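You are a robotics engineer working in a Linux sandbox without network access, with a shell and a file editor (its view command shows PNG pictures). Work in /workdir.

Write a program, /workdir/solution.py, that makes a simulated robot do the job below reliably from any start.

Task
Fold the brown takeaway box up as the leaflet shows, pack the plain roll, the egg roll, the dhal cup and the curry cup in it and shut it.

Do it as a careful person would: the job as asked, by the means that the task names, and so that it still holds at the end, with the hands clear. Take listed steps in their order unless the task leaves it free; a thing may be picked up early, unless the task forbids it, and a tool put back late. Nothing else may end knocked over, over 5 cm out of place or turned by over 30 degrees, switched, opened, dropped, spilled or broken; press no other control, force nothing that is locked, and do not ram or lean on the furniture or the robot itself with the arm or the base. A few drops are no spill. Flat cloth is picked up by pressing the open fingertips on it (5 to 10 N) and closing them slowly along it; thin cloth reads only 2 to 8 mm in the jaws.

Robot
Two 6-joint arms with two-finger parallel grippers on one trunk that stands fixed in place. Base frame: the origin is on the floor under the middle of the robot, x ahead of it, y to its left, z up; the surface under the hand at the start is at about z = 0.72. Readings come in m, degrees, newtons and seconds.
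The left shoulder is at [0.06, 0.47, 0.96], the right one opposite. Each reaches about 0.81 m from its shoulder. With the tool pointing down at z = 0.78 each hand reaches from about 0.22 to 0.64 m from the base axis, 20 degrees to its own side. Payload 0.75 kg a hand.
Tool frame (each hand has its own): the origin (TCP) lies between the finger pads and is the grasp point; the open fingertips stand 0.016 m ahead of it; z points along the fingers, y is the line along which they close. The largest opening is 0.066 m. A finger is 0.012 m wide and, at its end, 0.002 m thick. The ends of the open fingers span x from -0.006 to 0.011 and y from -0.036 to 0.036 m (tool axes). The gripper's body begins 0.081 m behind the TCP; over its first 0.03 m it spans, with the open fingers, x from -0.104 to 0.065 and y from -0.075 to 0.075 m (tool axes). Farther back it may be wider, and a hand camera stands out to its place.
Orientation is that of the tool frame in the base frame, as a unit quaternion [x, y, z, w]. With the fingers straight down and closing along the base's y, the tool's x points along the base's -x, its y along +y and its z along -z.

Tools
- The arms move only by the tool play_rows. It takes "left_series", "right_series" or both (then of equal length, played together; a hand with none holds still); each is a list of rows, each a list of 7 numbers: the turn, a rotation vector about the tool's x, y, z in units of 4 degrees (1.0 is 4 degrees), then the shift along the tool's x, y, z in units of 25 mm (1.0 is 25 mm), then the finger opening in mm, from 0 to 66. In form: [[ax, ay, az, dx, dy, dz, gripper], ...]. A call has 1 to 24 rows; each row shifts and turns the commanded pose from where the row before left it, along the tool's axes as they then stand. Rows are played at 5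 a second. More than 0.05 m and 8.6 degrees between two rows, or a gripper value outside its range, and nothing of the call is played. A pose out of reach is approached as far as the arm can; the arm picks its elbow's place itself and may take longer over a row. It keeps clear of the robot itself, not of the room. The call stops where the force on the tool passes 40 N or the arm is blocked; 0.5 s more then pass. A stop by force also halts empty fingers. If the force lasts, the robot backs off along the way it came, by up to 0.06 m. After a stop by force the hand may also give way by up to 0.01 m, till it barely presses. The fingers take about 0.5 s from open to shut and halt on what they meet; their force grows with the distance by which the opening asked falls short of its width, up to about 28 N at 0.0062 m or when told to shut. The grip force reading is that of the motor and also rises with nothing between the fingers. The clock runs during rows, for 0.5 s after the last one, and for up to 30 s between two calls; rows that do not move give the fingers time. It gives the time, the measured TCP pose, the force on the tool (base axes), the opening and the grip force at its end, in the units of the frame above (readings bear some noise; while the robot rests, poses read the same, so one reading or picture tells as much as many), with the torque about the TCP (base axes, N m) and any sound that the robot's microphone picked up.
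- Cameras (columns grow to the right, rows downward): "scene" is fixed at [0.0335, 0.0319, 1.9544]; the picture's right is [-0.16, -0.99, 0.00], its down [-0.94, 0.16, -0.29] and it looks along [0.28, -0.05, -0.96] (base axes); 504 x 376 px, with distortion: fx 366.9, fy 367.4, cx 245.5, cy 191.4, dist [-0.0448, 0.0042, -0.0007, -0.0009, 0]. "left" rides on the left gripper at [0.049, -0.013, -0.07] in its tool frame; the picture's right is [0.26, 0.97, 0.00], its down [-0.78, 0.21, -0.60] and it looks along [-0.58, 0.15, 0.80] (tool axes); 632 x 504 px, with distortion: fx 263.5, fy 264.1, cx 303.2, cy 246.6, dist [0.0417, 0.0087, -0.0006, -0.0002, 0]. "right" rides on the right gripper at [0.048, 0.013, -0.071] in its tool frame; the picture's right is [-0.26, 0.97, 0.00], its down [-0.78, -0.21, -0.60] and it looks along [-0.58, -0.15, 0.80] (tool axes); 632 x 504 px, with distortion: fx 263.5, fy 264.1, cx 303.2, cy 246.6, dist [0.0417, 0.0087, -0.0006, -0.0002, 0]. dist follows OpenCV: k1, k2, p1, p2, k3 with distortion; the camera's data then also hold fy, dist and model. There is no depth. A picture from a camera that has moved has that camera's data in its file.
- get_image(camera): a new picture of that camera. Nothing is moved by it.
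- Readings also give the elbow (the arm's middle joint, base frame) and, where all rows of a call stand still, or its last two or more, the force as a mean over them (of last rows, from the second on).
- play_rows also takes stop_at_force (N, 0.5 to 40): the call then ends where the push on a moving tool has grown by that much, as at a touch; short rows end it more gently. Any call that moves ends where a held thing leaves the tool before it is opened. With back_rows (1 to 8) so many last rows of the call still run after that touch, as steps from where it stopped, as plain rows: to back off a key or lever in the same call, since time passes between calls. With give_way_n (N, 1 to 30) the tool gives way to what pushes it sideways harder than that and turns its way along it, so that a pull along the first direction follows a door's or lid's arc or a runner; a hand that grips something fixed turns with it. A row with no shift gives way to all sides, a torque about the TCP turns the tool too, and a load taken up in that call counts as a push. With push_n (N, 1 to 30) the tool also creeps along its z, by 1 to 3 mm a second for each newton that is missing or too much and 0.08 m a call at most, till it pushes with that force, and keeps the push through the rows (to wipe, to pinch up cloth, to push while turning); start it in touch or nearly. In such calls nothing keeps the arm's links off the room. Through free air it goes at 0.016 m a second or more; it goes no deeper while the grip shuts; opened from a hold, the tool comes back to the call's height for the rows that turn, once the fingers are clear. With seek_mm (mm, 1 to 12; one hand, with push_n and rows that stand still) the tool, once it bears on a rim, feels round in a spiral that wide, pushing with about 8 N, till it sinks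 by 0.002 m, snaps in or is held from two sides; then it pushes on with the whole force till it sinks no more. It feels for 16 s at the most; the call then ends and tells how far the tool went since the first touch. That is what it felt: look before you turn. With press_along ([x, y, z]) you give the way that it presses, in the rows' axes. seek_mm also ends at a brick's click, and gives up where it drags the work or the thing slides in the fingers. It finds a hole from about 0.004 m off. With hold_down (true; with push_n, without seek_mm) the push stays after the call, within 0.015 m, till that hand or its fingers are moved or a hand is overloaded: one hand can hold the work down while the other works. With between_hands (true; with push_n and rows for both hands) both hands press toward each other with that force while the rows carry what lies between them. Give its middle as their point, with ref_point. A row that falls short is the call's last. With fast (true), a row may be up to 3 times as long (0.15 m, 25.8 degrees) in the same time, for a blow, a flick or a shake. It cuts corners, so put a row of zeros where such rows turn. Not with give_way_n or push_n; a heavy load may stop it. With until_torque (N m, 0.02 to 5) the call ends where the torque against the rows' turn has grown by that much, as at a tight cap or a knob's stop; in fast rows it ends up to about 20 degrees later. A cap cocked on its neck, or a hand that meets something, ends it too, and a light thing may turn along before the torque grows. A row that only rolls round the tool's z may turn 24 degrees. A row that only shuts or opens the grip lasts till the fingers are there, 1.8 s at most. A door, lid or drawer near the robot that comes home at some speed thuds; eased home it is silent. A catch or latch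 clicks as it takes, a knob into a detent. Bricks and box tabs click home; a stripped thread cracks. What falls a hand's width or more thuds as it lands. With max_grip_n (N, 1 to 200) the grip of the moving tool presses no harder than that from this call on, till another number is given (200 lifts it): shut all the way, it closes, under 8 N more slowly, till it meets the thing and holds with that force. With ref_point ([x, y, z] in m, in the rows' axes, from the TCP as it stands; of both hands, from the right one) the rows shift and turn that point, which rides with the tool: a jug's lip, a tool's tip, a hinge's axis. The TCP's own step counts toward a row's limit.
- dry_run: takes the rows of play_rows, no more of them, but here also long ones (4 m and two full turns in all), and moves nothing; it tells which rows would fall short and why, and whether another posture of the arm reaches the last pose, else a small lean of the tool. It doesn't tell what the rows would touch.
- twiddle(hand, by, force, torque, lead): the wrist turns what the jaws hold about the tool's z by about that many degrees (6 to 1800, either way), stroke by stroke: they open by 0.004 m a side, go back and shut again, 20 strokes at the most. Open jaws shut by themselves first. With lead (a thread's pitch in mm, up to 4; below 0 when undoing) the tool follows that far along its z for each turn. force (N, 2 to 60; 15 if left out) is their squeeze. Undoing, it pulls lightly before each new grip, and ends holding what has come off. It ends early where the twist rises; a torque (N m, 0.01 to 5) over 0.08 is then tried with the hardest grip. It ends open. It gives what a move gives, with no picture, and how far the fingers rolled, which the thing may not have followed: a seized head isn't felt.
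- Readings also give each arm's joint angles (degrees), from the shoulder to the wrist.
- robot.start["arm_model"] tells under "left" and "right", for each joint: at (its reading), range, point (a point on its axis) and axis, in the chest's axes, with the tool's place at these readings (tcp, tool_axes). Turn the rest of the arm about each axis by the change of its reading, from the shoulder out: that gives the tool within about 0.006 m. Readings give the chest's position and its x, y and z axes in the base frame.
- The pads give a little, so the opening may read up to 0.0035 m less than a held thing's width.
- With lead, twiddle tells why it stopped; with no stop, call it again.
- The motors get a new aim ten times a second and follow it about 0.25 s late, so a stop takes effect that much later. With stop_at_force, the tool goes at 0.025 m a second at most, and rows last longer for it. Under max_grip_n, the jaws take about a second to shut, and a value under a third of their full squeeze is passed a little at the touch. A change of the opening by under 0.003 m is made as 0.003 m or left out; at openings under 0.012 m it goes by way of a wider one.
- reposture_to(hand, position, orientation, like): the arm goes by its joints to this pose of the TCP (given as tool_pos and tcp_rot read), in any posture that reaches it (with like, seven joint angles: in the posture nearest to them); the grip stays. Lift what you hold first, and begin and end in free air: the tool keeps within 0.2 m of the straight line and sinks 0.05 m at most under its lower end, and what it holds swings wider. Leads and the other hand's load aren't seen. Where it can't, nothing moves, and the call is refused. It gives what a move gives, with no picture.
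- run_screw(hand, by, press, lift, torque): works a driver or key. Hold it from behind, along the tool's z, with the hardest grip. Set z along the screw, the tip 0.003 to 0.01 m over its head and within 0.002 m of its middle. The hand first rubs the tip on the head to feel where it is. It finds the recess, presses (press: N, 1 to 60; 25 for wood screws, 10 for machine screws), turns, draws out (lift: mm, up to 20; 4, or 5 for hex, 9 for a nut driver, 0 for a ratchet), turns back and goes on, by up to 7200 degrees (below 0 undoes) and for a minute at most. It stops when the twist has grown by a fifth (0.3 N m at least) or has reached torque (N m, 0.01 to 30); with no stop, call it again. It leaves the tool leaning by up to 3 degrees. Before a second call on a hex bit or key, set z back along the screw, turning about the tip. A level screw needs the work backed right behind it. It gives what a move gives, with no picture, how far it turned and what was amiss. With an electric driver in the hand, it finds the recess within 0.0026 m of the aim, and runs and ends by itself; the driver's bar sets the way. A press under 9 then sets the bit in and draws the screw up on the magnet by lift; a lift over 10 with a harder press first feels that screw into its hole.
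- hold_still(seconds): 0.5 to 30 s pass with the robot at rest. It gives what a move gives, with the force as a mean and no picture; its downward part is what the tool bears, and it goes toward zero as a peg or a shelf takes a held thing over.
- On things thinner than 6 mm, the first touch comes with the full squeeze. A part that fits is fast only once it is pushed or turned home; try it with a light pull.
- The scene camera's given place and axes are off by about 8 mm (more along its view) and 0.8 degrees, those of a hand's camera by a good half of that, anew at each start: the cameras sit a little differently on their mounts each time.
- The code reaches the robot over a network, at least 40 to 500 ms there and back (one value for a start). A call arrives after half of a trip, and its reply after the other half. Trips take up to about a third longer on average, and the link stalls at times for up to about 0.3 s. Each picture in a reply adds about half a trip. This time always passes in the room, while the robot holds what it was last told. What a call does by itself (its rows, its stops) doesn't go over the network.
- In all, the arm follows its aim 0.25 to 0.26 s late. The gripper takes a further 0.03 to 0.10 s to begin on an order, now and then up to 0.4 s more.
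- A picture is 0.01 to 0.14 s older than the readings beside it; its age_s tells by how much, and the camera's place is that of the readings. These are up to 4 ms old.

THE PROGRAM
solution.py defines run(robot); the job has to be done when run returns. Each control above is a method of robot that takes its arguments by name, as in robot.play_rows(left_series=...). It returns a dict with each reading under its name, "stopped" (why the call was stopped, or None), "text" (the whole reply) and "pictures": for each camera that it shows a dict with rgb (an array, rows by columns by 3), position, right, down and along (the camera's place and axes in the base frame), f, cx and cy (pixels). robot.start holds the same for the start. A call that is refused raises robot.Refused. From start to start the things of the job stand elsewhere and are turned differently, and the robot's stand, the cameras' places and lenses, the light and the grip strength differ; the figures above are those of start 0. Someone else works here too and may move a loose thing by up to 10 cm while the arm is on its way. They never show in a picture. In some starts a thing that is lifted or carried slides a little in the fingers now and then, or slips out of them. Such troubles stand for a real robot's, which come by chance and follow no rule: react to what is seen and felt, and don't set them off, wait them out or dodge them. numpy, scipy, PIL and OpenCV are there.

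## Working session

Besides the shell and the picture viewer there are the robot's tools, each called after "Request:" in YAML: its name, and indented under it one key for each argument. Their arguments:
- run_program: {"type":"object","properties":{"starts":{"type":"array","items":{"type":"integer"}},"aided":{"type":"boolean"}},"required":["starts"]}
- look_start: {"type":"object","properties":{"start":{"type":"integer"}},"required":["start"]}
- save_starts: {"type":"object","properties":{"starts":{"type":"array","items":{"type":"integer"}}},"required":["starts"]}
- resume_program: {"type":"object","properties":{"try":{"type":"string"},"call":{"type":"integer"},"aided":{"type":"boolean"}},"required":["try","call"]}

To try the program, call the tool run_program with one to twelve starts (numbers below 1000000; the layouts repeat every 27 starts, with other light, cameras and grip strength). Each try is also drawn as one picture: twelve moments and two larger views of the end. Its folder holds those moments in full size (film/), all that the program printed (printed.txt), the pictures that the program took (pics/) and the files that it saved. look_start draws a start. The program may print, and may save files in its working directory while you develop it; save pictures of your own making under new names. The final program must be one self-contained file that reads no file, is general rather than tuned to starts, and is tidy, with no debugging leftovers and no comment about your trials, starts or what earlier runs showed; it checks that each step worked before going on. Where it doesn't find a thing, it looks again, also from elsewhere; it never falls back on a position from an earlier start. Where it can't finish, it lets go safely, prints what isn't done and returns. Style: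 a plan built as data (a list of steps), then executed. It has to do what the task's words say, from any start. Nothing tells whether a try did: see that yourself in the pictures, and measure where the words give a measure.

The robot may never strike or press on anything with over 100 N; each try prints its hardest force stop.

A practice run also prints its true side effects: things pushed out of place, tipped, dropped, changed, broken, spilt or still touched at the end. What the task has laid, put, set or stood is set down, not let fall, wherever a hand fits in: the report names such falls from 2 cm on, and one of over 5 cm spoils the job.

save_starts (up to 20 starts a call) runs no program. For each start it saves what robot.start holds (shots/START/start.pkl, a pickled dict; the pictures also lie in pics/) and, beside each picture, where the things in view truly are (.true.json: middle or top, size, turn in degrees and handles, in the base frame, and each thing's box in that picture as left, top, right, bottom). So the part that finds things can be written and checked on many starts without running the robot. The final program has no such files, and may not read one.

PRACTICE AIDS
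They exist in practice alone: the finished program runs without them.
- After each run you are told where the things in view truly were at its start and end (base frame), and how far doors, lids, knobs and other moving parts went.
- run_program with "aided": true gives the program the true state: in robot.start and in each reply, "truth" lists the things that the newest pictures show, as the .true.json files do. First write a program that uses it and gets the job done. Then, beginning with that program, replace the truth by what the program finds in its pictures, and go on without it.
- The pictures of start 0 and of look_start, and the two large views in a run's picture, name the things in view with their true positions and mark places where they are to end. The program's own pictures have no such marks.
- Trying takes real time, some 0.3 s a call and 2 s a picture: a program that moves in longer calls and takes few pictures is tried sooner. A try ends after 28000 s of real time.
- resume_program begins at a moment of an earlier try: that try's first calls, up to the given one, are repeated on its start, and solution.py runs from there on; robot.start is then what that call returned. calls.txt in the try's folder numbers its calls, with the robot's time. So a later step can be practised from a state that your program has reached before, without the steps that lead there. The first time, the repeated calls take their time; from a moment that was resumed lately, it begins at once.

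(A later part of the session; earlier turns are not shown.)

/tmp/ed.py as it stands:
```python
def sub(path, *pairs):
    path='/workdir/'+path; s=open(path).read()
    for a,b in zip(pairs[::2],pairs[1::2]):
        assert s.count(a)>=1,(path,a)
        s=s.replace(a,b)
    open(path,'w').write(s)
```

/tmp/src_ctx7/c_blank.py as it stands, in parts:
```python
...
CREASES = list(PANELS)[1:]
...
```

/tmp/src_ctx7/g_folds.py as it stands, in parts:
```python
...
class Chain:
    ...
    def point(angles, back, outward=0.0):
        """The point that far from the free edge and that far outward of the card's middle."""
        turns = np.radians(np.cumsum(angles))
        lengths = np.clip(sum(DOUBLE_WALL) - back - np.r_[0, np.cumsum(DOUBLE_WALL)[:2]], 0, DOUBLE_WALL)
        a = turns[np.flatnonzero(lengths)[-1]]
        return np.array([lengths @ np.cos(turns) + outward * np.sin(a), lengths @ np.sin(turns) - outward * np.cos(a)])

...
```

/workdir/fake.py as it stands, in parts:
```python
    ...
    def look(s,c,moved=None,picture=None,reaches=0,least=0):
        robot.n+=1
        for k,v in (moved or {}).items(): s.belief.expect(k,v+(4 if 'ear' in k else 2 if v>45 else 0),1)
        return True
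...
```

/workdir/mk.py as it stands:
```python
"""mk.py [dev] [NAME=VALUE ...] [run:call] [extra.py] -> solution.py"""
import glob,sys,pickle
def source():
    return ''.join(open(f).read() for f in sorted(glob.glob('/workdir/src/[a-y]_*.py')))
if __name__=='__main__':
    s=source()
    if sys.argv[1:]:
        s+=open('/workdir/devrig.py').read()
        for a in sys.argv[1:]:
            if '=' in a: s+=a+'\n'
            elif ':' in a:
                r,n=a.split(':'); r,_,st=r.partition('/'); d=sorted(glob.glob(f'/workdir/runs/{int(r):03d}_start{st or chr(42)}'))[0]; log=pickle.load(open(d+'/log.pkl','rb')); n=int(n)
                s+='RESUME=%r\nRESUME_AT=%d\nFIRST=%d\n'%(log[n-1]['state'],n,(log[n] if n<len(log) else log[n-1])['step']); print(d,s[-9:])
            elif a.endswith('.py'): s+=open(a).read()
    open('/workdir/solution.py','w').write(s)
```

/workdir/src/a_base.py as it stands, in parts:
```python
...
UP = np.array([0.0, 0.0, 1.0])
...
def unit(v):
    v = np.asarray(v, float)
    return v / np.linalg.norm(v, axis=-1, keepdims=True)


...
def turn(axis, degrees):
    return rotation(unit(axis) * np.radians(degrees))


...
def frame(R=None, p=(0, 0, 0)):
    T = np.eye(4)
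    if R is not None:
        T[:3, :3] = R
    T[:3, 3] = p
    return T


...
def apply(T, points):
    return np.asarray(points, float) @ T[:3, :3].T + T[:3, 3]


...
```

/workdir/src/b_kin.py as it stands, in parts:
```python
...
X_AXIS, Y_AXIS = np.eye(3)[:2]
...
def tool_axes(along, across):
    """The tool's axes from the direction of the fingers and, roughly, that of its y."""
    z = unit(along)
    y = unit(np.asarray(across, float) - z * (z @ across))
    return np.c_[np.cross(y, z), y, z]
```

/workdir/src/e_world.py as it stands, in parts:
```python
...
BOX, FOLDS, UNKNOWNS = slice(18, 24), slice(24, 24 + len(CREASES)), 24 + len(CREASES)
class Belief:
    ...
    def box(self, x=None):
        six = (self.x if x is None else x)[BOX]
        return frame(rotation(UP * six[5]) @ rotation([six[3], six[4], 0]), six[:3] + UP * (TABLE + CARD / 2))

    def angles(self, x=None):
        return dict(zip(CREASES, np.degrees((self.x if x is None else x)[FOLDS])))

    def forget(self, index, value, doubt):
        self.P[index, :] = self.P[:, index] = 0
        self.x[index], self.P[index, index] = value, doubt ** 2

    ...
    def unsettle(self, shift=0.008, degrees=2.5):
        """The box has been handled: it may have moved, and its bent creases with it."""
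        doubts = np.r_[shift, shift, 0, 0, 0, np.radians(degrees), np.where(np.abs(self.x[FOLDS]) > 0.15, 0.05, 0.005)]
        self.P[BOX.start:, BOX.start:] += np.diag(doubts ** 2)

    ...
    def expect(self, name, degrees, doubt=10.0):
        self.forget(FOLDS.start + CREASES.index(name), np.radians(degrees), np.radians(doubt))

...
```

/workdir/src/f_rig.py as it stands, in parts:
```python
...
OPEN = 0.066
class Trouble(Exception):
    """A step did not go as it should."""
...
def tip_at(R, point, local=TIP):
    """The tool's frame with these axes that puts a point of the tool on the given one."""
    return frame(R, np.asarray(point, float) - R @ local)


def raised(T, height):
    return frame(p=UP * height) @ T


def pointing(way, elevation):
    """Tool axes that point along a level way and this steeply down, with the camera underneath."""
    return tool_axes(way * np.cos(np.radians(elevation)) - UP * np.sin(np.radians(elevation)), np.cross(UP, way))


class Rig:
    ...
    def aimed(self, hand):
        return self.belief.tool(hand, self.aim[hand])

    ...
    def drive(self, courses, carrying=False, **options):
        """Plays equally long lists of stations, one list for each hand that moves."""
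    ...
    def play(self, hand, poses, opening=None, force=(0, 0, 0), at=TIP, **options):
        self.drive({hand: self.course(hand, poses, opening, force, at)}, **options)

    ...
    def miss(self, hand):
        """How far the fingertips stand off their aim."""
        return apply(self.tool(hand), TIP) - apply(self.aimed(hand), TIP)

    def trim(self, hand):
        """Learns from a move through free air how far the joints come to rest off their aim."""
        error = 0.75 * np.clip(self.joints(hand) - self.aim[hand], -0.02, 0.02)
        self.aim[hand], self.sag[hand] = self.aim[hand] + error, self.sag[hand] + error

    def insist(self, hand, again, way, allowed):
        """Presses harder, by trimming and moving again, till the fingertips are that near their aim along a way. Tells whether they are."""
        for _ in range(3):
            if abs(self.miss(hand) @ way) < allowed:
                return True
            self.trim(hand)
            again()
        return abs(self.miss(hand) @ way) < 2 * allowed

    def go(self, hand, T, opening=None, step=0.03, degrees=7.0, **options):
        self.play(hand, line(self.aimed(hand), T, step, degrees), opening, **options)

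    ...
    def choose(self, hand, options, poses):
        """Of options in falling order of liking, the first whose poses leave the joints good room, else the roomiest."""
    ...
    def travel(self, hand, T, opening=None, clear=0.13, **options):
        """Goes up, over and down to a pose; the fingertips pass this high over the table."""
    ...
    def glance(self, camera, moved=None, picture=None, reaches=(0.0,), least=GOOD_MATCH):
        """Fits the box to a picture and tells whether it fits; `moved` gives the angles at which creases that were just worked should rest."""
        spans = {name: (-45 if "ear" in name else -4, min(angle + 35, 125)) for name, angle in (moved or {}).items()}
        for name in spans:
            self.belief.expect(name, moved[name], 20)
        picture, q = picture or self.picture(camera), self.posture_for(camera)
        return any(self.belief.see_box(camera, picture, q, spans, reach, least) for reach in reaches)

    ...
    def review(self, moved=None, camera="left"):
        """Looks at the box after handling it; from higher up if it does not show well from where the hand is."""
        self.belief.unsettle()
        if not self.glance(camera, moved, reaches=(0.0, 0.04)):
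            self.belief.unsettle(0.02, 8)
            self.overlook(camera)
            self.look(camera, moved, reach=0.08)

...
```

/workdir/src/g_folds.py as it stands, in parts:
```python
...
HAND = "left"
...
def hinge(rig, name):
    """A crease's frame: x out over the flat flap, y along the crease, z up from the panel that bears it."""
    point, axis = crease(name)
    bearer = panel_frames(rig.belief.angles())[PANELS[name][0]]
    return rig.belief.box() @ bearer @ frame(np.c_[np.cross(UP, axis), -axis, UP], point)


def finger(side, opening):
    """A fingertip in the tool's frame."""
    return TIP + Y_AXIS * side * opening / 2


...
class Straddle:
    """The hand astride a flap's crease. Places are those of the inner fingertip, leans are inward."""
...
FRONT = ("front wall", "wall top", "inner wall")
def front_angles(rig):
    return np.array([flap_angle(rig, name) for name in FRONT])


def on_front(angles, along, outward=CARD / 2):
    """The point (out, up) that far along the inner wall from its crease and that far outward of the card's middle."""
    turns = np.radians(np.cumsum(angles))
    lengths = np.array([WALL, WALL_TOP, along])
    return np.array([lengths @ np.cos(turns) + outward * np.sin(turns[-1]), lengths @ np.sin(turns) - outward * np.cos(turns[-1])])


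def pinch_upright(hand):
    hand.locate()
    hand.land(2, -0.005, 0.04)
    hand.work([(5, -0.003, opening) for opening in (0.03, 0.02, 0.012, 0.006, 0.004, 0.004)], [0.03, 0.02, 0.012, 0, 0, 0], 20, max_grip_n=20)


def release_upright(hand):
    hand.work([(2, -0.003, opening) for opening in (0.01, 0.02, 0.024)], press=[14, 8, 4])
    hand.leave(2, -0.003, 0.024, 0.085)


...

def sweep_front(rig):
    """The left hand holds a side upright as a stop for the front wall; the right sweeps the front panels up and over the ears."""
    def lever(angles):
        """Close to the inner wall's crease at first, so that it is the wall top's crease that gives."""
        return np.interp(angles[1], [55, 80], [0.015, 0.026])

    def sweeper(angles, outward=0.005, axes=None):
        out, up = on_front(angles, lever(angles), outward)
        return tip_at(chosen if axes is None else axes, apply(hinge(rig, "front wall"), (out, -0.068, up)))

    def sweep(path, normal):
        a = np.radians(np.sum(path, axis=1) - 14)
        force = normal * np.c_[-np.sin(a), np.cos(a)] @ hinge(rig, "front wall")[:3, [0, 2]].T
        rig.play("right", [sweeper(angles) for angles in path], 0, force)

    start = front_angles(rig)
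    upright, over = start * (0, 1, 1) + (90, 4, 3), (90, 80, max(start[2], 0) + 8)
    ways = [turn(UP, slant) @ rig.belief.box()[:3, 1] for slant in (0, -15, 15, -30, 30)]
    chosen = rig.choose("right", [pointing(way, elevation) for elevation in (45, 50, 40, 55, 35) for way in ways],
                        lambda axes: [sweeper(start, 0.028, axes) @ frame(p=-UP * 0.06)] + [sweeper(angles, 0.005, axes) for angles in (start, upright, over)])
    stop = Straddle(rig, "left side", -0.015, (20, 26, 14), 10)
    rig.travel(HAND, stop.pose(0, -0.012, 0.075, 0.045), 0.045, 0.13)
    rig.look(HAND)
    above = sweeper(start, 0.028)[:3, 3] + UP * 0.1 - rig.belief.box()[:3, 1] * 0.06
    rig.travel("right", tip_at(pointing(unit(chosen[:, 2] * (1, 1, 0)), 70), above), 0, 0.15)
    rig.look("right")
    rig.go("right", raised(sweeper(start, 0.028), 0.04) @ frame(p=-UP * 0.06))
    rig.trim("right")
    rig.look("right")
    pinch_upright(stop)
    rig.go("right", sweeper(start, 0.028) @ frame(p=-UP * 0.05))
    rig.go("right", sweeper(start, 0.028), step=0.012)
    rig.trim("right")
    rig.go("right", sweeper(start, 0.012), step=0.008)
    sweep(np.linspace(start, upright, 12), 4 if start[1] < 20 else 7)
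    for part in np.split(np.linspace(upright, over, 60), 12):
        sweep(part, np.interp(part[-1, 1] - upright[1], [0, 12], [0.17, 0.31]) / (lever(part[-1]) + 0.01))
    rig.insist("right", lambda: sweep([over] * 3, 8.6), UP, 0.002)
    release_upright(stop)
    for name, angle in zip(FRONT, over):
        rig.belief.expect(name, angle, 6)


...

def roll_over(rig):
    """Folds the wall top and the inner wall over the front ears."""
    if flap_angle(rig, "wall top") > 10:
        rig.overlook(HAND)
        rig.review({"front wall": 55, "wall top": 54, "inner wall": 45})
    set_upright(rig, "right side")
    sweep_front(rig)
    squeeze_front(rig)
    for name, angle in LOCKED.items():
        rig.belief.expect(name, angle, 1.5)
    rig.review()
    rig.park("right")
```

```bash
cd /workdir && python3 sm.py 74; for s in 17 0 13; do python3 sm.py 74/$s s13 'travel|touch_down' | tail -n +8 | cut -c1-130; done
```

```text
074_start0 0@0 1@27 2@67 3@74 4@74 [#90 stopped in row 14 (left hand): the force on the tool passed its limit] 5@117 6@124 [#135 l BAD] 7@156 [#166 l BAD] 8@186 9@216 10@246 11@253 12@262 13@269 [#283 r BAD] [#285 r BAD] [#285 r BAD] 
   !! Trouble: the box does not show as it should 
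   end (after #285, 1111s) RS=83 LS=82 RFE=87 LFE=88 RBE=87 LBE=87 FW=38 WT=1 IW=1 BW=0 lid=-0 RLW=0 LLW=0 LF=0
074_start13 0@0 1@27 [#42 stopped in row 15 (left hand): the force on the tool passed its limit] 2@69 3@76 4@118 5@118 6@126 [#137 l BAD] [#137 l BAD] 7@159 [#169 l BAD] 8@189 9@209 10@239 11@246 12@255 13@262 [#299 stopped in row 3 (left hand): the force on the tool passed its limit ] 
   !! Stopped: a move was stopped: stopped in row 3 (left hand): the force on the tool passed its limit at 41 N (the readings are from after the stop); the commanded pose is now the measured o 
   end (after #299, 1041s) RS=90 LS=90 RFE=88 LFE=88 RBE=78 LBE=88 FW=59 WT=95 IW=15 BW=-0 lid=-0 RLW=0 LLW=0 LF=-0
074_start17 0@0 1@23 2@65 3@72 4@72 5@122 6@129 7@161 8@191 9@222 10@253 11@260 12@269 13@276 [#322 stopped in row 3 (left hand): the force on the tool passed its limit ] 
   !! Stopped: a move was stopped: stopped in row 3 (left hand): the force on the tool passed its limit at 40 N (the readings are from after the stop); the commanded pose is now the measured o 
   end (after #322, 1160s) RS=90 LS=89 RFE=86 LFE=88 RBE=91 LBE=88 FW=47 WT=92 IW=24 BW=-0 lid=-0 RLW=0 LLW=0 LF=-0
#290 LOOK r m0.75 at 415,202,-0 err 5,-4,-0.2
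#291 sweep_front<roll_over r -64,-199,113 e1,-1,0 F2,1,1 w0.0/26 |
#292 LOOK r m0.94 at 414,204,-0 err 4,-2,-0.1
#295 work<pinch_upright l -99,10,5 e-3,-1,1 F-8,4,26 w2.3/20 | box=408,205,0 LS=92
#296 sweep_front<roll_over r -71,-192,64 e-3,0,-1 F-4,-4,3 w0.0/26 |
#297 sweep_front<roll_over r -70,-157,28 e-1,0,0 F-5,-6,2 w0.0/26 |
#298 sweep_front<roll_over r -68,-148,38 e0,-2,-3 F-1,0,-5 w0.0/26 | FW=46
#299 sweep<sweep_front r -68,-83,76 e0,0,1 F-5,-12,4 w0.0/26 | FW=90 IW=6 RFE=91 WT=8
#300 sweep<sweep_front r -73,-77,78 e-5,5,2 F-6,-15,3 w0.0/25 | IW=11 WT=16
#301 sweep<sweep_front r -73,-74,77 e-5,5,1 F-4,-14,4 w0.0/26 | WT=21
#302 sweep<sweep_front r -72,-72,75 e-4,5,0 F-4,-15,4 w0.0/25 | box=410,205,0 RFE=93 WT=27
#303 sweep<sweep_front r -72,-70,74 e-4,4,-1 F-3,-13,6 w0.0/26 | WT=32
#304 sweep<sweep_front r -72,-68,74 e-4,4,0 F-5,-16,8 w0.0/26 | WT=38
#305 sweep<sweep_front r -72,-66,72 e-4,3,0 F-3,-14,9 w0.0/26 | RFE=96 WT=47
#306 sweep<sweep_front r -71,-65,68 e-3,3,-2 F-4,-17,10 w0.0/26 | RFE=98 WT=56
#307 sweep<sweep_front r -71,-64,67 e-3,1,-2 F-4,-14,11 w0.0/26 | WT=63
#308 sweep<sweep_front r -71,-61,66 e-3,0,-2 F-6,-16,15 w0.0/26 | IW=13 RS=85 WT=67
#309 sweep<sweep_front r -70,-57,65 e-2,0,-1 F-5,-13,14 w0.0/26 | IW=18 WT=70
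#310 sweep<sweep_front r -78,-48,61 e-10,5,-2 F-3,-5,11 w0.0/26 | IW=24
#311 sweep<sweep_front r -75,-44,58 e-7,5,-2 F-4,-6,9 w0.0/25 | IW=30 RS=87 WT=72
#312 work<release_upright l -103,10,5 e3,-1,1 F3,0,-4 w24.6/0 | box=414,203,-1 FW=87 LS=88 RFE=89 WT=85
#313 leave<release_upright l -106,12,92 e0,1,3 F0,0,-5 w24.6/0 |
#314 squeeze_front<roll_over l 26,-39,99 e-4,3,-2 F-6,2,2 w30.6/0 | WT=88
#315 LOOK l m0.82 at 414,202,-1 err 0,0,-0.0 RS=80(89) RFE=84(89) WT=79(88) IW=14(28)
#316 work<squeeze_front l 25,-62,76 e-1,1,-1 F-5,2,3 w30.6/0 | IW=28
#317 work<squeeze_front l 28,-58,50 e-2,4,-10 F1,0,3 w30.4/0 | RS=89 WT=92
#318 squeeze_front<roll_over r -65,-63,89 e2,-1,-5 F5,9,-4 w0.0/26 | box=417,180,4 FW=79 IW=19 RS=86 WT=78
#319 squeeze_front<roll_over r -64,-152,247 e3,2,1 F5,7,-1 w0.0/26 |
#320 work<squeeze_front l 33,-88,58 e3,-13,14 F-5,1,20 w49.5/0 | box=417,177,744,4,16 BW=-3 FW=52 IW=24 LS=90 RS=91 WT=91
#321 work<squeeze_front l 33,-81,59 e3,-6,13 F1,-4,23 w49.0/0 | box=417,179,731,4,7 LFE=88
#322 work<<lambda> l 33,-79,60 e0,0,0 F-1,0,2 w49.7/0 | box=417,179,4 BW=0 FW=47 RFE=86 >> row 3 : the force on the tool passed it
!! <run_path>.Stopped: a move was stopped: row 3 : the force on the tool passed its limit at 40 N (the readings are from after the
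== end (after #322, 1160s) RS=90 LS=89 RFE=86 LFE=88 RBE=91 LBE=88 FW=47 WT=92 IW=24 BW=-0 lid=-0 RLW=0 LLW=0 LF=-0

#283 LOOK r m0.54 BAD at 412,222,1 err 1,5,0.7 FW=54(38)
#283 LOOK r m0.62 at 416,218,1 err 5,1,1.1 FW=49(38)
#284 sweep_front<roll_over r -61,-199,120 e2,-1,-1 F1,2,2 w0.0/21 |
#285 LOOK r m0.49 BAD at 414,214,0 err 3,-3,0.5 FW=49(38)
#285 LOOK r m0.50 BAD at 414,214,0 err 3,-3,0.5 FW=49(38)
!! <run_path>.Trouble: the box does not show as it should
== end (after #285, 1111s) RS=83 LS=82 RFE=87 LFE=88 RBE=87 LBE=87 FW=38 WT=1 IW=1 BW=0 lid=-0 RLW=0 LLW=0 LF=0

#273 sweep_front<roll_over r -68,-158,24 e0,0,0 F-3,-5,5 w0.0/26 |
#274 sweep_front<roll_over r -68,-148,35 e0,0,-2 F-1,-1,-4 w0.0/25 | FW=42
#275 sweep<sweep_front r -68,-82,79 e0,1,3 F-5,-11,4 w0.0/25 | FW=90 IW=6 RFE=91 WT=8
#276 sweep<sweep_front r -74,-74,83 e-6,7,7 F-5,-12,3 w0.0/26 | IW=11 WT=14
#277 sweep<sweep_front r -73,-71,81 e-5,8,5 F-4,-13,3 w0.0/26 | WT=19
#278 sweep<sweep_front r -73,-69,80 e-5,7,5 F-2,-10,5 w0.0/26 | RFE=93 WT=23
#279 sweep<sweep_front r -73,-68,79 e-5,6,4 F-4,-13,7 w0.0/26 | WT=27
#280 sweep<sweep_front r -74,-65,77 e-6,6,4 F-3,-13,7 w0.0/26 | WT=32
#281 sweep<sweep_front r -73,-63,75 e-5,6,3 F-2,-11,9 w0.0/26 | RFE=96 WT=40
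#282 sweep<sweep_front r -73,-62,73 e-5,5,3 F-3,-10,11 w0.0/26 | WT=46
#283 sweep<sweep_front r -73,-61,72 e-5,4,3 F-3,-10,13 w0.0/26 | WT=49
#284 sweep<sweep_front r -73,-58,67 e-5,3,-1 F-4,-10,10 w0.0/26 | RFE=99 RS=84 WT=64
#285 sweep<sweep_front r -75,-54,65 e-7,3,-1 F-4,-6,11 w0.0/26 | IW=17 WT=68
#286 sweep<sweep_front r -76,-49,62 e-8,4,-2 F-4,-6,9 w0.0/26 | IW=22 RFE=97 RS=86 WT=72
#287 sweep<sweep_front r -76,-45,59 e-8,4,-1 F-2,-2,9 w0.0/26 | IW=26
#288 work<release_upright l -107,9,4 e-2,-2,0 F4,-2,-2 w24.3/0 | box=439,194,-1 LS=89 RFE=94 RS=88 WT=82
#289 leave<release_upright l -109,10,89 e-3,0,1 F0,0,-4 w24.3/0 | FW=89
#290 squeeze_front<roll_over l 26,-41,97 e-4,1,-4 F-5,3,1 w30.3/0 | FW=87 IW=23 RFE=89 WT=87
#291 LOOK l m0.77 at 441,204,-1 err 2,10,0.4 RS=81(89) LS=83(89) RFE=81(89) WT=80(87) IW=13(23)
#292 work<squeeze_front l 23,-70,76 e-2,0,-1 F-5,2,2 w30.3/0 |
#293 work<squeeze_front l 27,-56,50 e-3,6,-11 F2,-1,3 w30.1/0 | WT=92
#294 squeeze_front<roll_over r -66,-67,88 e-1,0,-5 F6,9,-5 w0.0/26 |
#295 squeeze_front<roll_over r -64,-166,236 e1,0,0 F5,6,-2 w0.0/26 |
#296 work<squeeze_front l 30,-89,55 e0,-14,11 F-4,0,19 w50.1/0 | box=440,181,749,-2,20 BW=-2 FW=84 IW=15 WT=90
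#297 work<squeeze_front l 29,-86,55 e0,-9,8 F4,-10,14 w47.5/2 | box=440,192,-2 BW=0 FW=62 LFE=88 WT=92
#298 work<<lambda> l 30,-84,53 e0,-6,7 F5,-15,32 w47.5/1 | box=441,197,722,-3,1 FW=60 WT=95
#299 work<<lambda> l 29,-82,53 e0,0,0 F-4,3,3 w47.5/1 | box=441,199,-2 >> row 3 : the force on the tool passed its limit at 41 N (
!! <run_path>.Stopped: a move was stopped: row 3 : the force on the tool passed its limit at 41 N (the readings are from after the
== end (after #299, 1041s) RS=90 LS=90 RFE=88 LFE=88 RBE=78 LBE=88 FW=59 WT=95 IW=15 BW=-0 lid=-0 RLW=0 LLW=0 LF=-0
```

```bash
cd /workdir && cat ov.py | head -30; python3 sm.py 74/0 c279-285; python3 pics.py 74/0 2 0.8 283 285
```

```text
"""ov.py run n [fit] : overlay of the model on a logged picture -> v/a.png"""
import sys,glob,os
from dev import *
def logof(r): return pickle.load(open((max(glob.glob('/workdir/runs/*'),key=os.path.getmtime) if r=='last' else sorted(glob.glob(f'/workdir/runs/{r}*'))[0])+'/log.pkl','rb'))
def belief_of(e):
    w=Belief(); vars(w).update(pickle.loads(pickle.dumps(e['before']))); return w
def width_at(log,n,cam):
    return next((e['r'][cam+'_width'] for e in log[n-1::-1] if cam+'_width' in e.get('r',{})),None)
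def overlay(w,cam,p,q,sc=2,width=None):
    im=cv2.resize(p.rgb[:,:,::-1].astype(np.uint8),None,fx=sc,fy=sc,interpolation=cv2.INTER_CUBIC)
    V=inverse(w.eye(cam,p,q))@w.box(); fr=panel_frames(w.angles())
    for n,o in OUTLINES.items():
        for a,b in zip(o,np.roll(o,-1,0)):
            P=apply(V@fr[n],np.linspace(a,b,12)+UP*CARD/2); P=P[P[:,2]>0.02]
            if len(P)>1: cv2.polylines(im,[np.round((p.project(P)+.5)*sc*8).astype(np.int32)],False,(0,255,0),1,cv2.LINE_AA,3)
    if width is not None:
        for u in p.project(apply(inverse(w.mounts[cam]),finger_edges(width)[0])): cv2.circle(im,tuple(np.round((u+.5)*sc).astype(int)),2,(0,0,255),-1)
    return im
if __name__=='__main__':
    log=logof(sys.argv[1]); e=log[int(sys.argv[2])-1]; w=belief_of(e); p=Picture(e['pic']); cam=e['cam']
    if len(sys.argv)>3: w.unsettle(0.003,1); print(w.see_box(cam,p,e['q']),w.x[BOX])
    sc=float(os.environ.get('SC',2)); g=width_at(log,int(sys.argv[2]),cam)
    im=overlay(w,cam,p,e['q'],sc,g)
    if g: print([ (1000*apply(inverse(w.box())@w.tool(cam,e['q']),finger(s,g))).round(1) for s in (-1,1)])
    if 'CROP' in os.environ: x0,y0,x1,y1=(int(int(v)*sc) for v in os.environ['CROP'].split(',')); im=im[y0:y1,x0:x1]
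    cv2.imwrite('v/a.png',im if cam=='scene' else cv2.rotate(im,cv2.ROTATE_180))
#279 travel<sweep_front l -87,-1,136 e3,-3,5 F4,-2,-3 w45.1/0 |
#280 travel<sweep_front l -104,8,81 e1,-1,1 F0,1,3 w45.1/0 |
#281 LOOK l m0.98 at 412,220,1 err 1,3,0.5 FW=53(38)
#282 travel<sweep_front r -73,-221,152 e-1,-1,-1 F-3,-6,0 w0.0/21 |
#283 LOOK r m0.54 BAD at 412,222,1 err 1,5,0.7 FW=54(38)
#283 LOOK r m0.62 at 416,218,1 err 5,1,1.1 FW=49(38)
#284 sweep_front<roll_over r -61,-199,120 e2,-1,-1 F1,2,2 w0.0/21 |
#285 LOOK r m0.49 BAD at 414,214,0 err 3,-3,0.5 FW=49(38)
#285 LOOK r m0.50 BAD at 414,214,0 err 3,-3,0.5 FW=49(38)
!! <run_path>.Trouble: the box does not show as it should
== end (after #285, 1111s) RS=83 LS=82 RFE=87 LFE=88 RBE=87 LBE=87 FW=38 WT=1 IW=1 BW=0 lid=-0 RLW=0 LLW=0 LF=0
```

View /workdir/v/a.png

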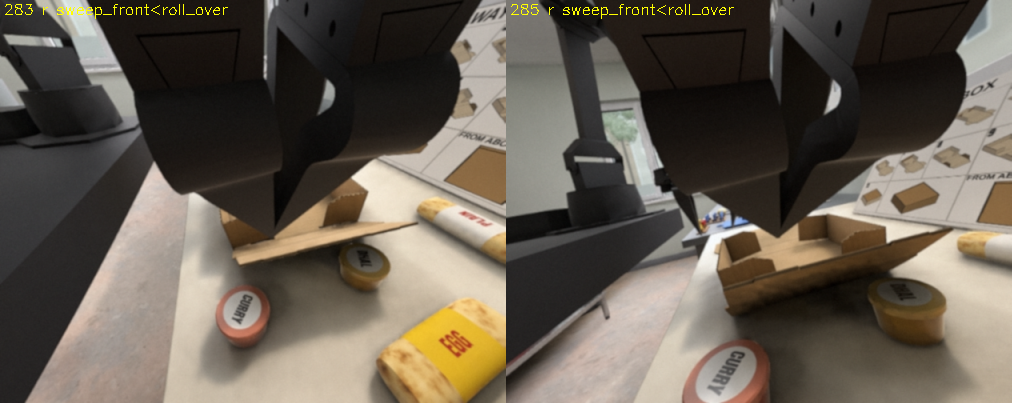

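```bash
cd /workdir && for s in 0 13 17; do python3 sm.py 74/$s s11-12 | grep LOOK; done; python3 pics.py 74/0 2 0.7 262 269; python3 sm.py 74/0 c130-137;python3 sm.py 74/13 c36-44
```

```text
#255 LOOK l m0.69 at 413,288,1 err 3,3,0.5
#262 LOOK l m0.80 at 413,292,2 err 3,4,-0.0 LS=80(82) FW=38(38)
#264 LOOK l m0.94 at 414,292,2 err 4,4,-0.0
#269 LOOK l m0.97 at 413,220,1 err 2,4,-0.1
#248 LOOK l m0.80 at 445,272,-1 err 5,5,0.4
#255 LOOK l m0.84 at 444,258,-1 err 4,4,0.4 LS=82(85) FW=38(40)
#257 LOOK l m0.87 at 444,258,-0 err 4,4,0.5 RFE=81(84)
#262 LOOK l m0.96 at 444,200,0 err 5,3,0.4 RFE=81(84)
#262 LOOK l m0.80 at 418,238,-0 err 8,-4,-0.4
#269 LOOK l m0.84 at 414,233,-0 err 6,-4,-1.1 LS=85(87) FW=40(40)
#271 LOOK l m0.91 at 415,233,-0 err 7,-4,-1.1
#276 LOOK l m0.89 at 418,202,-0 err 5,-4,-1.1
#130 touch_down<draw_ear l 90,-86,5 e2,1,1 F-6,3,19 w66.0/0 |
#131 draw_ear l 53,-80,3 e-4,-1,1 F0,-2,9 w9.9/2 | box=405,312,-12 RFE=57 RS=91
#132 draw_ear | box=409,309,-13 RFE=74
#133 draw_ear l 72,-94,4 e3,1,1 F-6,5,5 w42.2/0 | RFE=39 RS=82
#134 draw_ear l 71,-96,84 e2,-1,2 F0,-1,-4 w42.0/0 |
#135 LOOK l m0.27 BAD at 410,303,-4 err 0,-6,9.5 RS=91(82) RFE=46(39)
#135 LOOK l m0.98 at 411,313,-12 err 1,4,0.9 RS=82(82) RFE=40(39)
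#136 travel<draw_ear l 80,-83,84 e2,-2,0 F8,-3,-4 w66.0/0 |
#137 travel<draw_ear l 80,-81,80 e1,0,0 F0,0,2 w66.0/0 |
#36 leave<stroke l -121,-7,65 e-1,-3,1 F-1,0,-4 w66.0/0 |
#37 LOOK l m0.95 at 491,268,-5 err 2,7,0.3 LS=6(7)
#38 touch_down<land l -122,-6,12 e0,0,0 F0,1,3 w66.0/0 |
#39 touch_down<land l -123,-4,1 e1,0,-1 F-2,2,15 w66.0/0 |
#40 work<stroke l -121,-4,1 e-1,1,-1 F-8,2,23 w60.7/9 |
#41 work<stroke l -120,-4,1 e0,0,-1 F-6,-1,26 w58.9/9 |
#42 work<stroke l -108,-3,21 e0,0,0 F6,0,3 w51.4/12 | box=493,261,-5 LS=59 >> row 15 : the force on the tool passed its limit at 40 N (the readings are from after the
#43 escape l -117,-5,11 e0,0,2 F5,0,-3 w57.4/0 | box=496,260,-5 LS=27
#44 escape l -124,-4,12 e0,0,2 F5,-1,-5 w66.0/0 |
```

View /workdir/v/a.png

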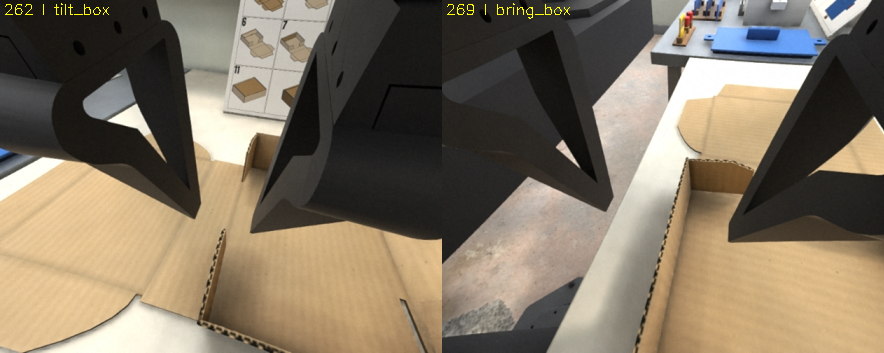

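```bash
cd /workdir && python3 - <<'E'
from ed import sub
sub('src/e_world.py','''    def forget(self, index''','''    def doubt(self, name):
        index = FOLDS.start + CREASES.index(name)
        return np.degrees(np.sqrt(self.P[index, index]))

    def forget(self, index''')
sub('src/f_rig.py','''        if not self.glance(camera, moved, reaches=(0.0, 0.04)):
            self.belief.unsettle(0.02, 8)
''','''        if not self.glance(camera, moved, reaches=(0.0, 0.04)) or any(self.belief.doubt(name) > 4 for name in moved or ()):
            self.belief.unsettle(0.02, 8)
''',
'''            if abs(self.miss(hand) @ way) < allowed:
                return True
''','''            if abs(self.miss(hand) @ way) < allowed or np.linalg.norm(self.force(hand)) > 25:
                break
''')
s=open('src/g_folds.py').read()
a=s.index('def sweep_front(rig):'); b=s.index('def roll_over(rig):')
s=s[:a]+'''def sweep_front(rig):
    """The left hand holds a side upright as a stop for the front wall; the right sweeps the front panels up and over the ears."""
    def lever(angles):
        """Close to the inner wall's crease, so that it is the wall top's crease that gives."""
        return np.interp(angles[1], [55, 70], [0.015, 0.02])

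    def sweeper(angles, outward=0.005, axes=None):
        out, up = on_front(angles, lever(angles), outward)
        return tip_at(chosen if axes is None else axes, apply(hinge(rig, "front wall"), (out, -0.068, up)))

    def sweep(path, moment):
        a = np.radians(np.sum(path, axis=1) - 14)
        force = moment / (lever(path[-1]) + 0.01) * np.c_[-np.sin(a), np.cos(a)] @ hinge(rig, "front wall")[:3, [0, 2]].T
        rig.play("right", [sweeper(angles) for angles in path], 0, force)

    start = front_angles(rig)
    upright, over = start * (0, 1, 1) + (90, 4, 3), (90, 76 - max(start[2], 8), max(start[2], 0) + 8)
    ways = [turn(UP, slant) @ rig.belief.box()[:3, 1] for slant in (0, -15, 15, -30, 30)]
    chosen = rig.choose("right", [pointing(way, elevation) for elevation in (45, 50, 40, 55, 35) for way in ways],
                        lambda axes: [sweeper(start, 0.028, axes) @ frame(p=-UP * 0.06)] + [sweeper(angles, 0.005, axes) for angles in (start, upright, over)])
    stop = Straddle(rig, "left side", -0.015, (20, 26, 14), 10)
    rig.travel(HAND, stop.pose(0, -0.012, 0.075, 0.045), 0.045, 0.13)
    rig.look(HAND)
    above = sweeper(start, 0.028)[:3, 3] + UP * 0.1 - rig.belief.box()[:3, 1] * 0.06
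    rig.travel("right", tip_at(pointing(unit(chosen[:, 2] * (1, 1, 0)), 70), above), OPEN, 0.15)
    rig.glance("right")
    rig.go("right", raised(sweeper(start, 0.028), 0.04) @ frame(p=-UP * 0.06), 0)
    rig.trim("right")
    rig.glance("right")
    pinch_upright(stop)
    rig.go("right", sweeper(start, 0.028) @ frame(p=-UP * 0.05))
    rig.go("right", sweeper(start, 0.028), step=0.012)
    rig.trim("right")
    rig.go("right", sweeper(start, 0.012), step=0.008)
    sweep(np.linspace(start, upright, 12), 0.1 if start[1] < 20 else 0.17)
    for part in np.split(np.linspace(upright, over, 50), 10):
        sweep(part, np.interp(part[-1, 1] - upright[1], [0, 12], [0.17, 0.31]))
    sweep([over] * 3, 0.26)
    release_upright(stop)
    for name, angle in zip(FRONT, np.add(over, (0, 4, 4))):
        rig.belief.expect(name, angle, 6)


def squeeze_front(rig):
    """The left hand takes the inner wall over from the right, bends it down and squeezes it till its tabs are in their slots."""
    def pose(lean, point, which, opening):
        """The inner (1), the outer (-1) or both (0) fingertips at a point."""
        axes = turn(-Y_AXIS, lean) @ tool_axes(-UP, -X_AXIS)
        return hinge(rig, "front wall") @ tip_at(axes, (point[0], 0.03, point[1]), finger(which, opening))

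    def course(stations, asked=None, down=0.0):
        return rig.course(HAND, [pose(*station) for station in stations], [station[3] for station in stations] if asked is None else asked,
                          np.multiply.outer(np.broadcast_to(down, len(stations)), -UP))

    def work(stations, asked=None, down=0.0, **options):
        rig.drive({HAND: course(stations, asked, down)}, **options)

    def spot(slope, along):
        return on_front((90, 80 + min(slope, 12), max(slope - 2, 10)), along)

    def astride(*stations):
        """The outer fingertip on the front wall; openings and heights are in mm."""
        return [(lean, (0.001, height / 1000), -1, opening / 1000) for opening, height, lean in stations]

    level, clicks = spot(0, 0.026), rig.clicks
    rig.go(HAND, pose(42, level + (-0.02, 0.04), 1, 0.03), 0.03)
    rig.belief.unsettle(0.003, 1)
    rig.glance(HAND)
    work([(42, level + (0, height), 1, 0.03) for height in (0.025, 0.014)])
    rig.trim(HAND)
    work([(42, level + (0, height), 1, 0.03) for height in (0.008, 0.004, 0.001, 0)])
    rig.drive({HAND: course([(42, level, 1, 0.03)] * 6, down=[2, 4, 6, 8, 9, 9]),
               "right": rig.course("right", [raised(rig.aimed("right"), height) for height in (0, 0.001, 0.002, 0.005, 0.012, 0.025)],
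                                   force=np.outer([7, 5, 3, 1, 0, 0], -UP))})
    rig.go("right", raised(rig.aimed("right"), 0.06) @ frame(p=-UP * 0.15))
    work([(lean, level, 1, 0.05) for lean in np.linspace(42, -14, 14)], down=9)
    lower = [(-14, spot(slope, along), 1, 0.048) for slope, along in np.linspace((2, 0.026), (22, 0.036), 14)]
    work(lower, down=9, max_grip_n=200)
    if not rig.insist(HAND, lambda: work(lower[-1:] * 3, down=9), UP, 0.004):
        raise Trouble("the inner wall does not go down")
    work(astride(*np.linspace((45, 28, -13), (37.5, 21, -5), 8)), down=7)
    work(astride(*np.linspace((36.5, 20, -3), (31, 16, 6), 8)), down=np.linspace(6, 4, 8))
    work(astride((29, 14, 6), (29, 12, 6), (29, 10, 6)), down=2)
    work(astride((25, 10, 6), (21, 10, 5), (18, 10, 4), (14, 10, 2), (11, 10, 0), (9, 10, -1)), [0.024, 0.018, 0.012, 0, 0, 0])
    for _ in range(3):
        work(astride((9, 9, 2), (9, 7, 5), (9, 4, 5), (9, 3, 5)), 0, [4, 12, 20, 20])
        if rig.clicks > clicks:
            break
        work(astride((9, 6, 2), (12, 10, 0), (12, 14, 0), (9, 14, -2)), [0, 0.014, 0.014, 0])
    if rig.clicks > clicks:
        work(astride((9, 6, 2), (9, 8, 0), (9, 8, 0)), [0, 0.03, 0.03])
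        work([(0, (-0.0033, height), 0, 0.04) for height in (0.02, 0.04, 0.06, 0.08, 0.1)])
    else:
        work([(0, (-0.004, height), 0, opening) for height, opening in
              ((0.008, 0.02), (0.008, 0.035), (0.01, 0.05), (0.012, OPEN), (0.02, OPEN), (0.035, OPEN), (0.055, OPEN), (0.08, OPEN), (0.11, OPEN))])
        raise Trouble("the tabs did not click")


'''+s[b:]
open('src/g_folds.py','w').write(s)
E
python3 fake.py 17 | cut -c1-200; python3 mk.py dev TRIES=1 74/13:262
```

```text
17 286 1s 2->0.42,0.24 12->0.42,0.20 FAIL 13 fold the wall top and the inner wall over: the inner wall does not go down roll_over:1376 squeeze_front:1350 | tight
/workdir/runs/074_start13 FIRST=13
```

Request:
resume_program:
  try: "074_start13"
  call: 262
  aided: true

```text
start 13: the program ran to its end; ended at 921 s after 135 calls; force stops 1, the hardest at 40 N; side effects: order box on the floor; picture: runs/075_start13/film.png
truly, at the start (base frame, m): brown takeaway box middle [0.49, 0.261, 0.721], turned -5.0 degrees; plain roll middle [0.568, 0.015, 0.733], turned -95.0 degrees; brown takeaway box inside top [0.49, 0.262, 0.723], turned -5.0 degrees; egg roll middle [0.619, -0.104, 0.733], turned -90.0 degrees; dhal cup middle [0.407, 0.043, 0.734], turned 21.0 degrees; curry cup middle [0.463, -0.063, 0.734], turned 141.0 degrees; brown takeaway box inner wall middle [0.475, 0.094, 0.721], turned to -0.0 degrees (shut 90.0, open 0.0); brown takeaway box left side middle [0.367, 0.272, 0.721], turned to 0.0 degrees (shut 90.0, open 0.0); brown takeaway box wall top middle [0.477, 0.123, 0.721], turned to -0.0 degrees (shut 90.0, open 0.0); brown takeaway box left front ear middle [0.358, 0.164, 0.721], turned to -0.0 degrees (shut 90.0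, open 0.0); brown takeaway box left back ear middle [0.377, 0.379, 0.721], turned to 0.0 degrees (shut 90.0, open 0.0); folded orange t-shirt middle [0.569, -0.322, 0.749], turned -89.0 degrees; brown takeaway box front wall middle [0.48, 0.153, 0.721], turned to -0.0 degrees (shut 90.0, open 0.0); folded orange t-shirt middle [0.576, -0.319, 0.729], turned -91.0 degrees; brown takeaway box back wall middle [0.499, 0.369, 0.721], turned to -0.0 degrees (shut 90.0, open 0.0); brown takeaway box right front ear middle [0.603, 0.143, 0.721], turned to -0.0 degrees (shut 90.0, open 0.0)
truly, at the end (base frame, m): brown takeaway box middle [0.219, 0.35, 0.002], turned -153.0 degrees; plain roll middle [0.568, 0.015, 0.733], turned -95.0 degrees; brown takeaway box inside top [0.22, 0.349, 0.003], turned -153.0 degrees; egg roll middle [0.619, -0.104, 0.733], turned -90.0 degrees; dhal cup middle [0.409, 0.037, 0.734], turned 19.0 degrees; curry cup middle [0.463, -0.063, 0.734], turned 141.0 degrees; folded orange t-shirt middle [0.569, -0.322, 0.749], turned -89.0 degrees; folded orange t-shirt middle [0.576, -0.319, 0.729], turned -91.0 degrees
truly, parts that move: brown takeaway box inner wall turns from 90 (shut) to 0 (open) degrees: -0 at the start, -0 to 108.3 on the way, 99.1 at the end; brown takeaway box left side turns from 90 (shut) to 0 (open) degrees: 0 at the start, 0 to 142.1 on the way, 88.8 at the end; brown takeaway box wall top turns from 90 (shut) to 0 (open) degrees: -0 at the start, -0 to 98 on the way, 80.1 at the end; brown takeaway box left front ear turns from 90 (shut) to 0 (open) degrees: -0 at the start, -16.4 to 151.6 on the way, 89.6 at the end; brown takeaway box left back ear turns from 90 (shut) to 0 (open) degrees: 0 at the start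, -16.4 to 148.4 on the way, 87.6 at the end; brown takeaway box front wall turns from 90 (shut) to 0 (open) degrees: -0 at the start, -0 to 90.6 on the way, 89.5 at the end; brown takeaway box back wall turns from 90 (shut) to 0 (open) degrees: -0 at the start, -2 to 0.3 on the way, -0 at the end; brown takeaway box right front ear turns from 90 (shut) to 0 (open) degrees: -0 at the start, -10.3 to 143.8 on the way, 89.6 at the end
```

```bash
cd /workdir && python3 sm.py 75; python3 sm.py 75/13 s13 'travel|touch_down' | tail -n +14 | cut -c1-130
```

```text
075_start13 13@262 14@308 15@316 16@364 [#375 l BAD] [#375 l BAD] [#385 l BAD] [#385 l BAD] [#393 heard: thud] [#395 l BAD] [#395 l BAD] [#397 l BAD] [#397 l BAD] 
   !! Trouble: the box does not show as it should 
   end (after #397, 467s) RS=89 LS=89 RFE=90 LFE=90 RBE=78 LBE=88 FW=90 WT=80 IW=99 BW=-0 lid=0 RLW=94 LLW=0 LF=-0
#279 sweep<sweep_front r -75,-66,78 e-7,7,4 F-2,-10,5 w0.0/26 | WT=26
#280 sweep<sweep_front r -74,-65,77 e-6,7,4 F-1,-9,6 w0.0/26 | WT=30
#281 sweep<sweep_front r -74,-64,76 e-6,5,4 F-1,-9,8 w0.0/26 | WT=33
#282 sweep<sweep_front r -74,-61,74 e-6,6,3 F-3,-8,9 w0.0/26 | RFE=96 WT=41
#283 sweep<sweep_front r -74,-60,72 e-6,5,4 F-4,-10,12 w0.0/26 | WT=46
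#284 sweep<sweep_front r -74,-58,70 e-6,4,3 F-4,-9,12 w0.0/26 | IW=15 RFE=98 WT=52
#285 sweep<sweep_front r -74,-56,65 e-6,2,-1 F-4,-11,12 w0.0/26 | RS=85 WT=67
#286 sweep<sweep_front r -73,-55,64 e-5,3,-1 F0,-4,9 w0.0/27 |
#287 work<release_upright l -107,8,5 e-2,-2,1 F5,-2,-4 w24.1/0 | box=437,195,-1 WT=70
#288 leave<release_upright l -108,9,90 e-2,-1,1 F1,0,-4 w24.1/0 |
#289 squeeze_front<roll_over l 25,-39,103 e-5,1,-3 F-6,2,1 w30.1/0 |
#290 LOOK l m0.98 at 440,202,-1 err 3,6,0.2 LS=83(92) RFE=83(98)
#291 work<squeeze_front l 23,-61,76 e-2,0,-1 F-5,3,2 w30.1/0 | WT=72
#292 work<squeeze_front l 32,-59,68 e2,1,2 F-6,4,5 w29.8/0 | WT=74
#293 squeeze_front<roll_over l 32,-59,64 e2,1,-2 F-3,-1,9 w29.1/0 r -73,-57,83 e-8,2,-6 F2,3,-4 w0.0/26 | IW=21 RS=87 WT=76
#294 squeeze_front<roll_over r -63,-166,255 e0,-1,-1 F5,6,-1 w0.0/25 | IW=19 LS=89 WT=80
#295 work<squeeze_front l 30,-67,41 e0,7,-9 F-8,9,3 w50.7/0 | box=435,194,-1 FW=86 IW=15 RFE=89 WT=90
#296 work<squeeze_front l 30,-63,30 e0,0,-1 F-3,2,4 w48.0/1 | FW=91 IW=19 LFE=94 RFE=94 RS=90 WT=96
#297 work<<lambda> l 29,-63,30 e0,0,-1 F8,-9,0 w48.0/1 |
#298 work<<lambda> l 29,-62,32 e-1,2,-3 F9,-7,-2 w48.1/2 | IW=16 RFE=91
#299 work<squeeze_front l 30,-65,28 e0,0,0 F2,0,2 w38.4/1 | box=436,197,-1 IW=31 LFE=91 WT=98 >> row 8 : the held thing left the t
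#300 work<squeeze_front l 32,-60,29 e2,4,6 F-1,1,0 w37.9/1 | box=437,200,-1
#301 work<squeeze_front l 31,-64,18 e1,3,4 F7,-4,2 w31.3/2 | IW=52
#302 work<squeeze_front l 32,-66,12 e2,2,4 F-7,5,7 w28.1/2 | IW=60
#303 work<squeeze_front l 30,-77,13 e0,1,3 F-7,7,3 w8.4/22 | box=435,198,723,-1,1 IW=108 WT=72
#304 work<squeeze_front l 31,-78,12 e1,0,9 F-1,1,28 w8.9/24 | box=436,197,-1 IW=101 WT=80 >> heard: click, click
#305 work<squeeze_front l 28,-78,9 e-2,0,1 F-7,6,2 w29.8/0 |
#306 work<squeeze_front l 28,-77,99 e-2,1,-1 F0,0,-4 w39.8/0 |
#307 LOOK l m0.92 at 439,201,-0 err 3,4,0.5
```

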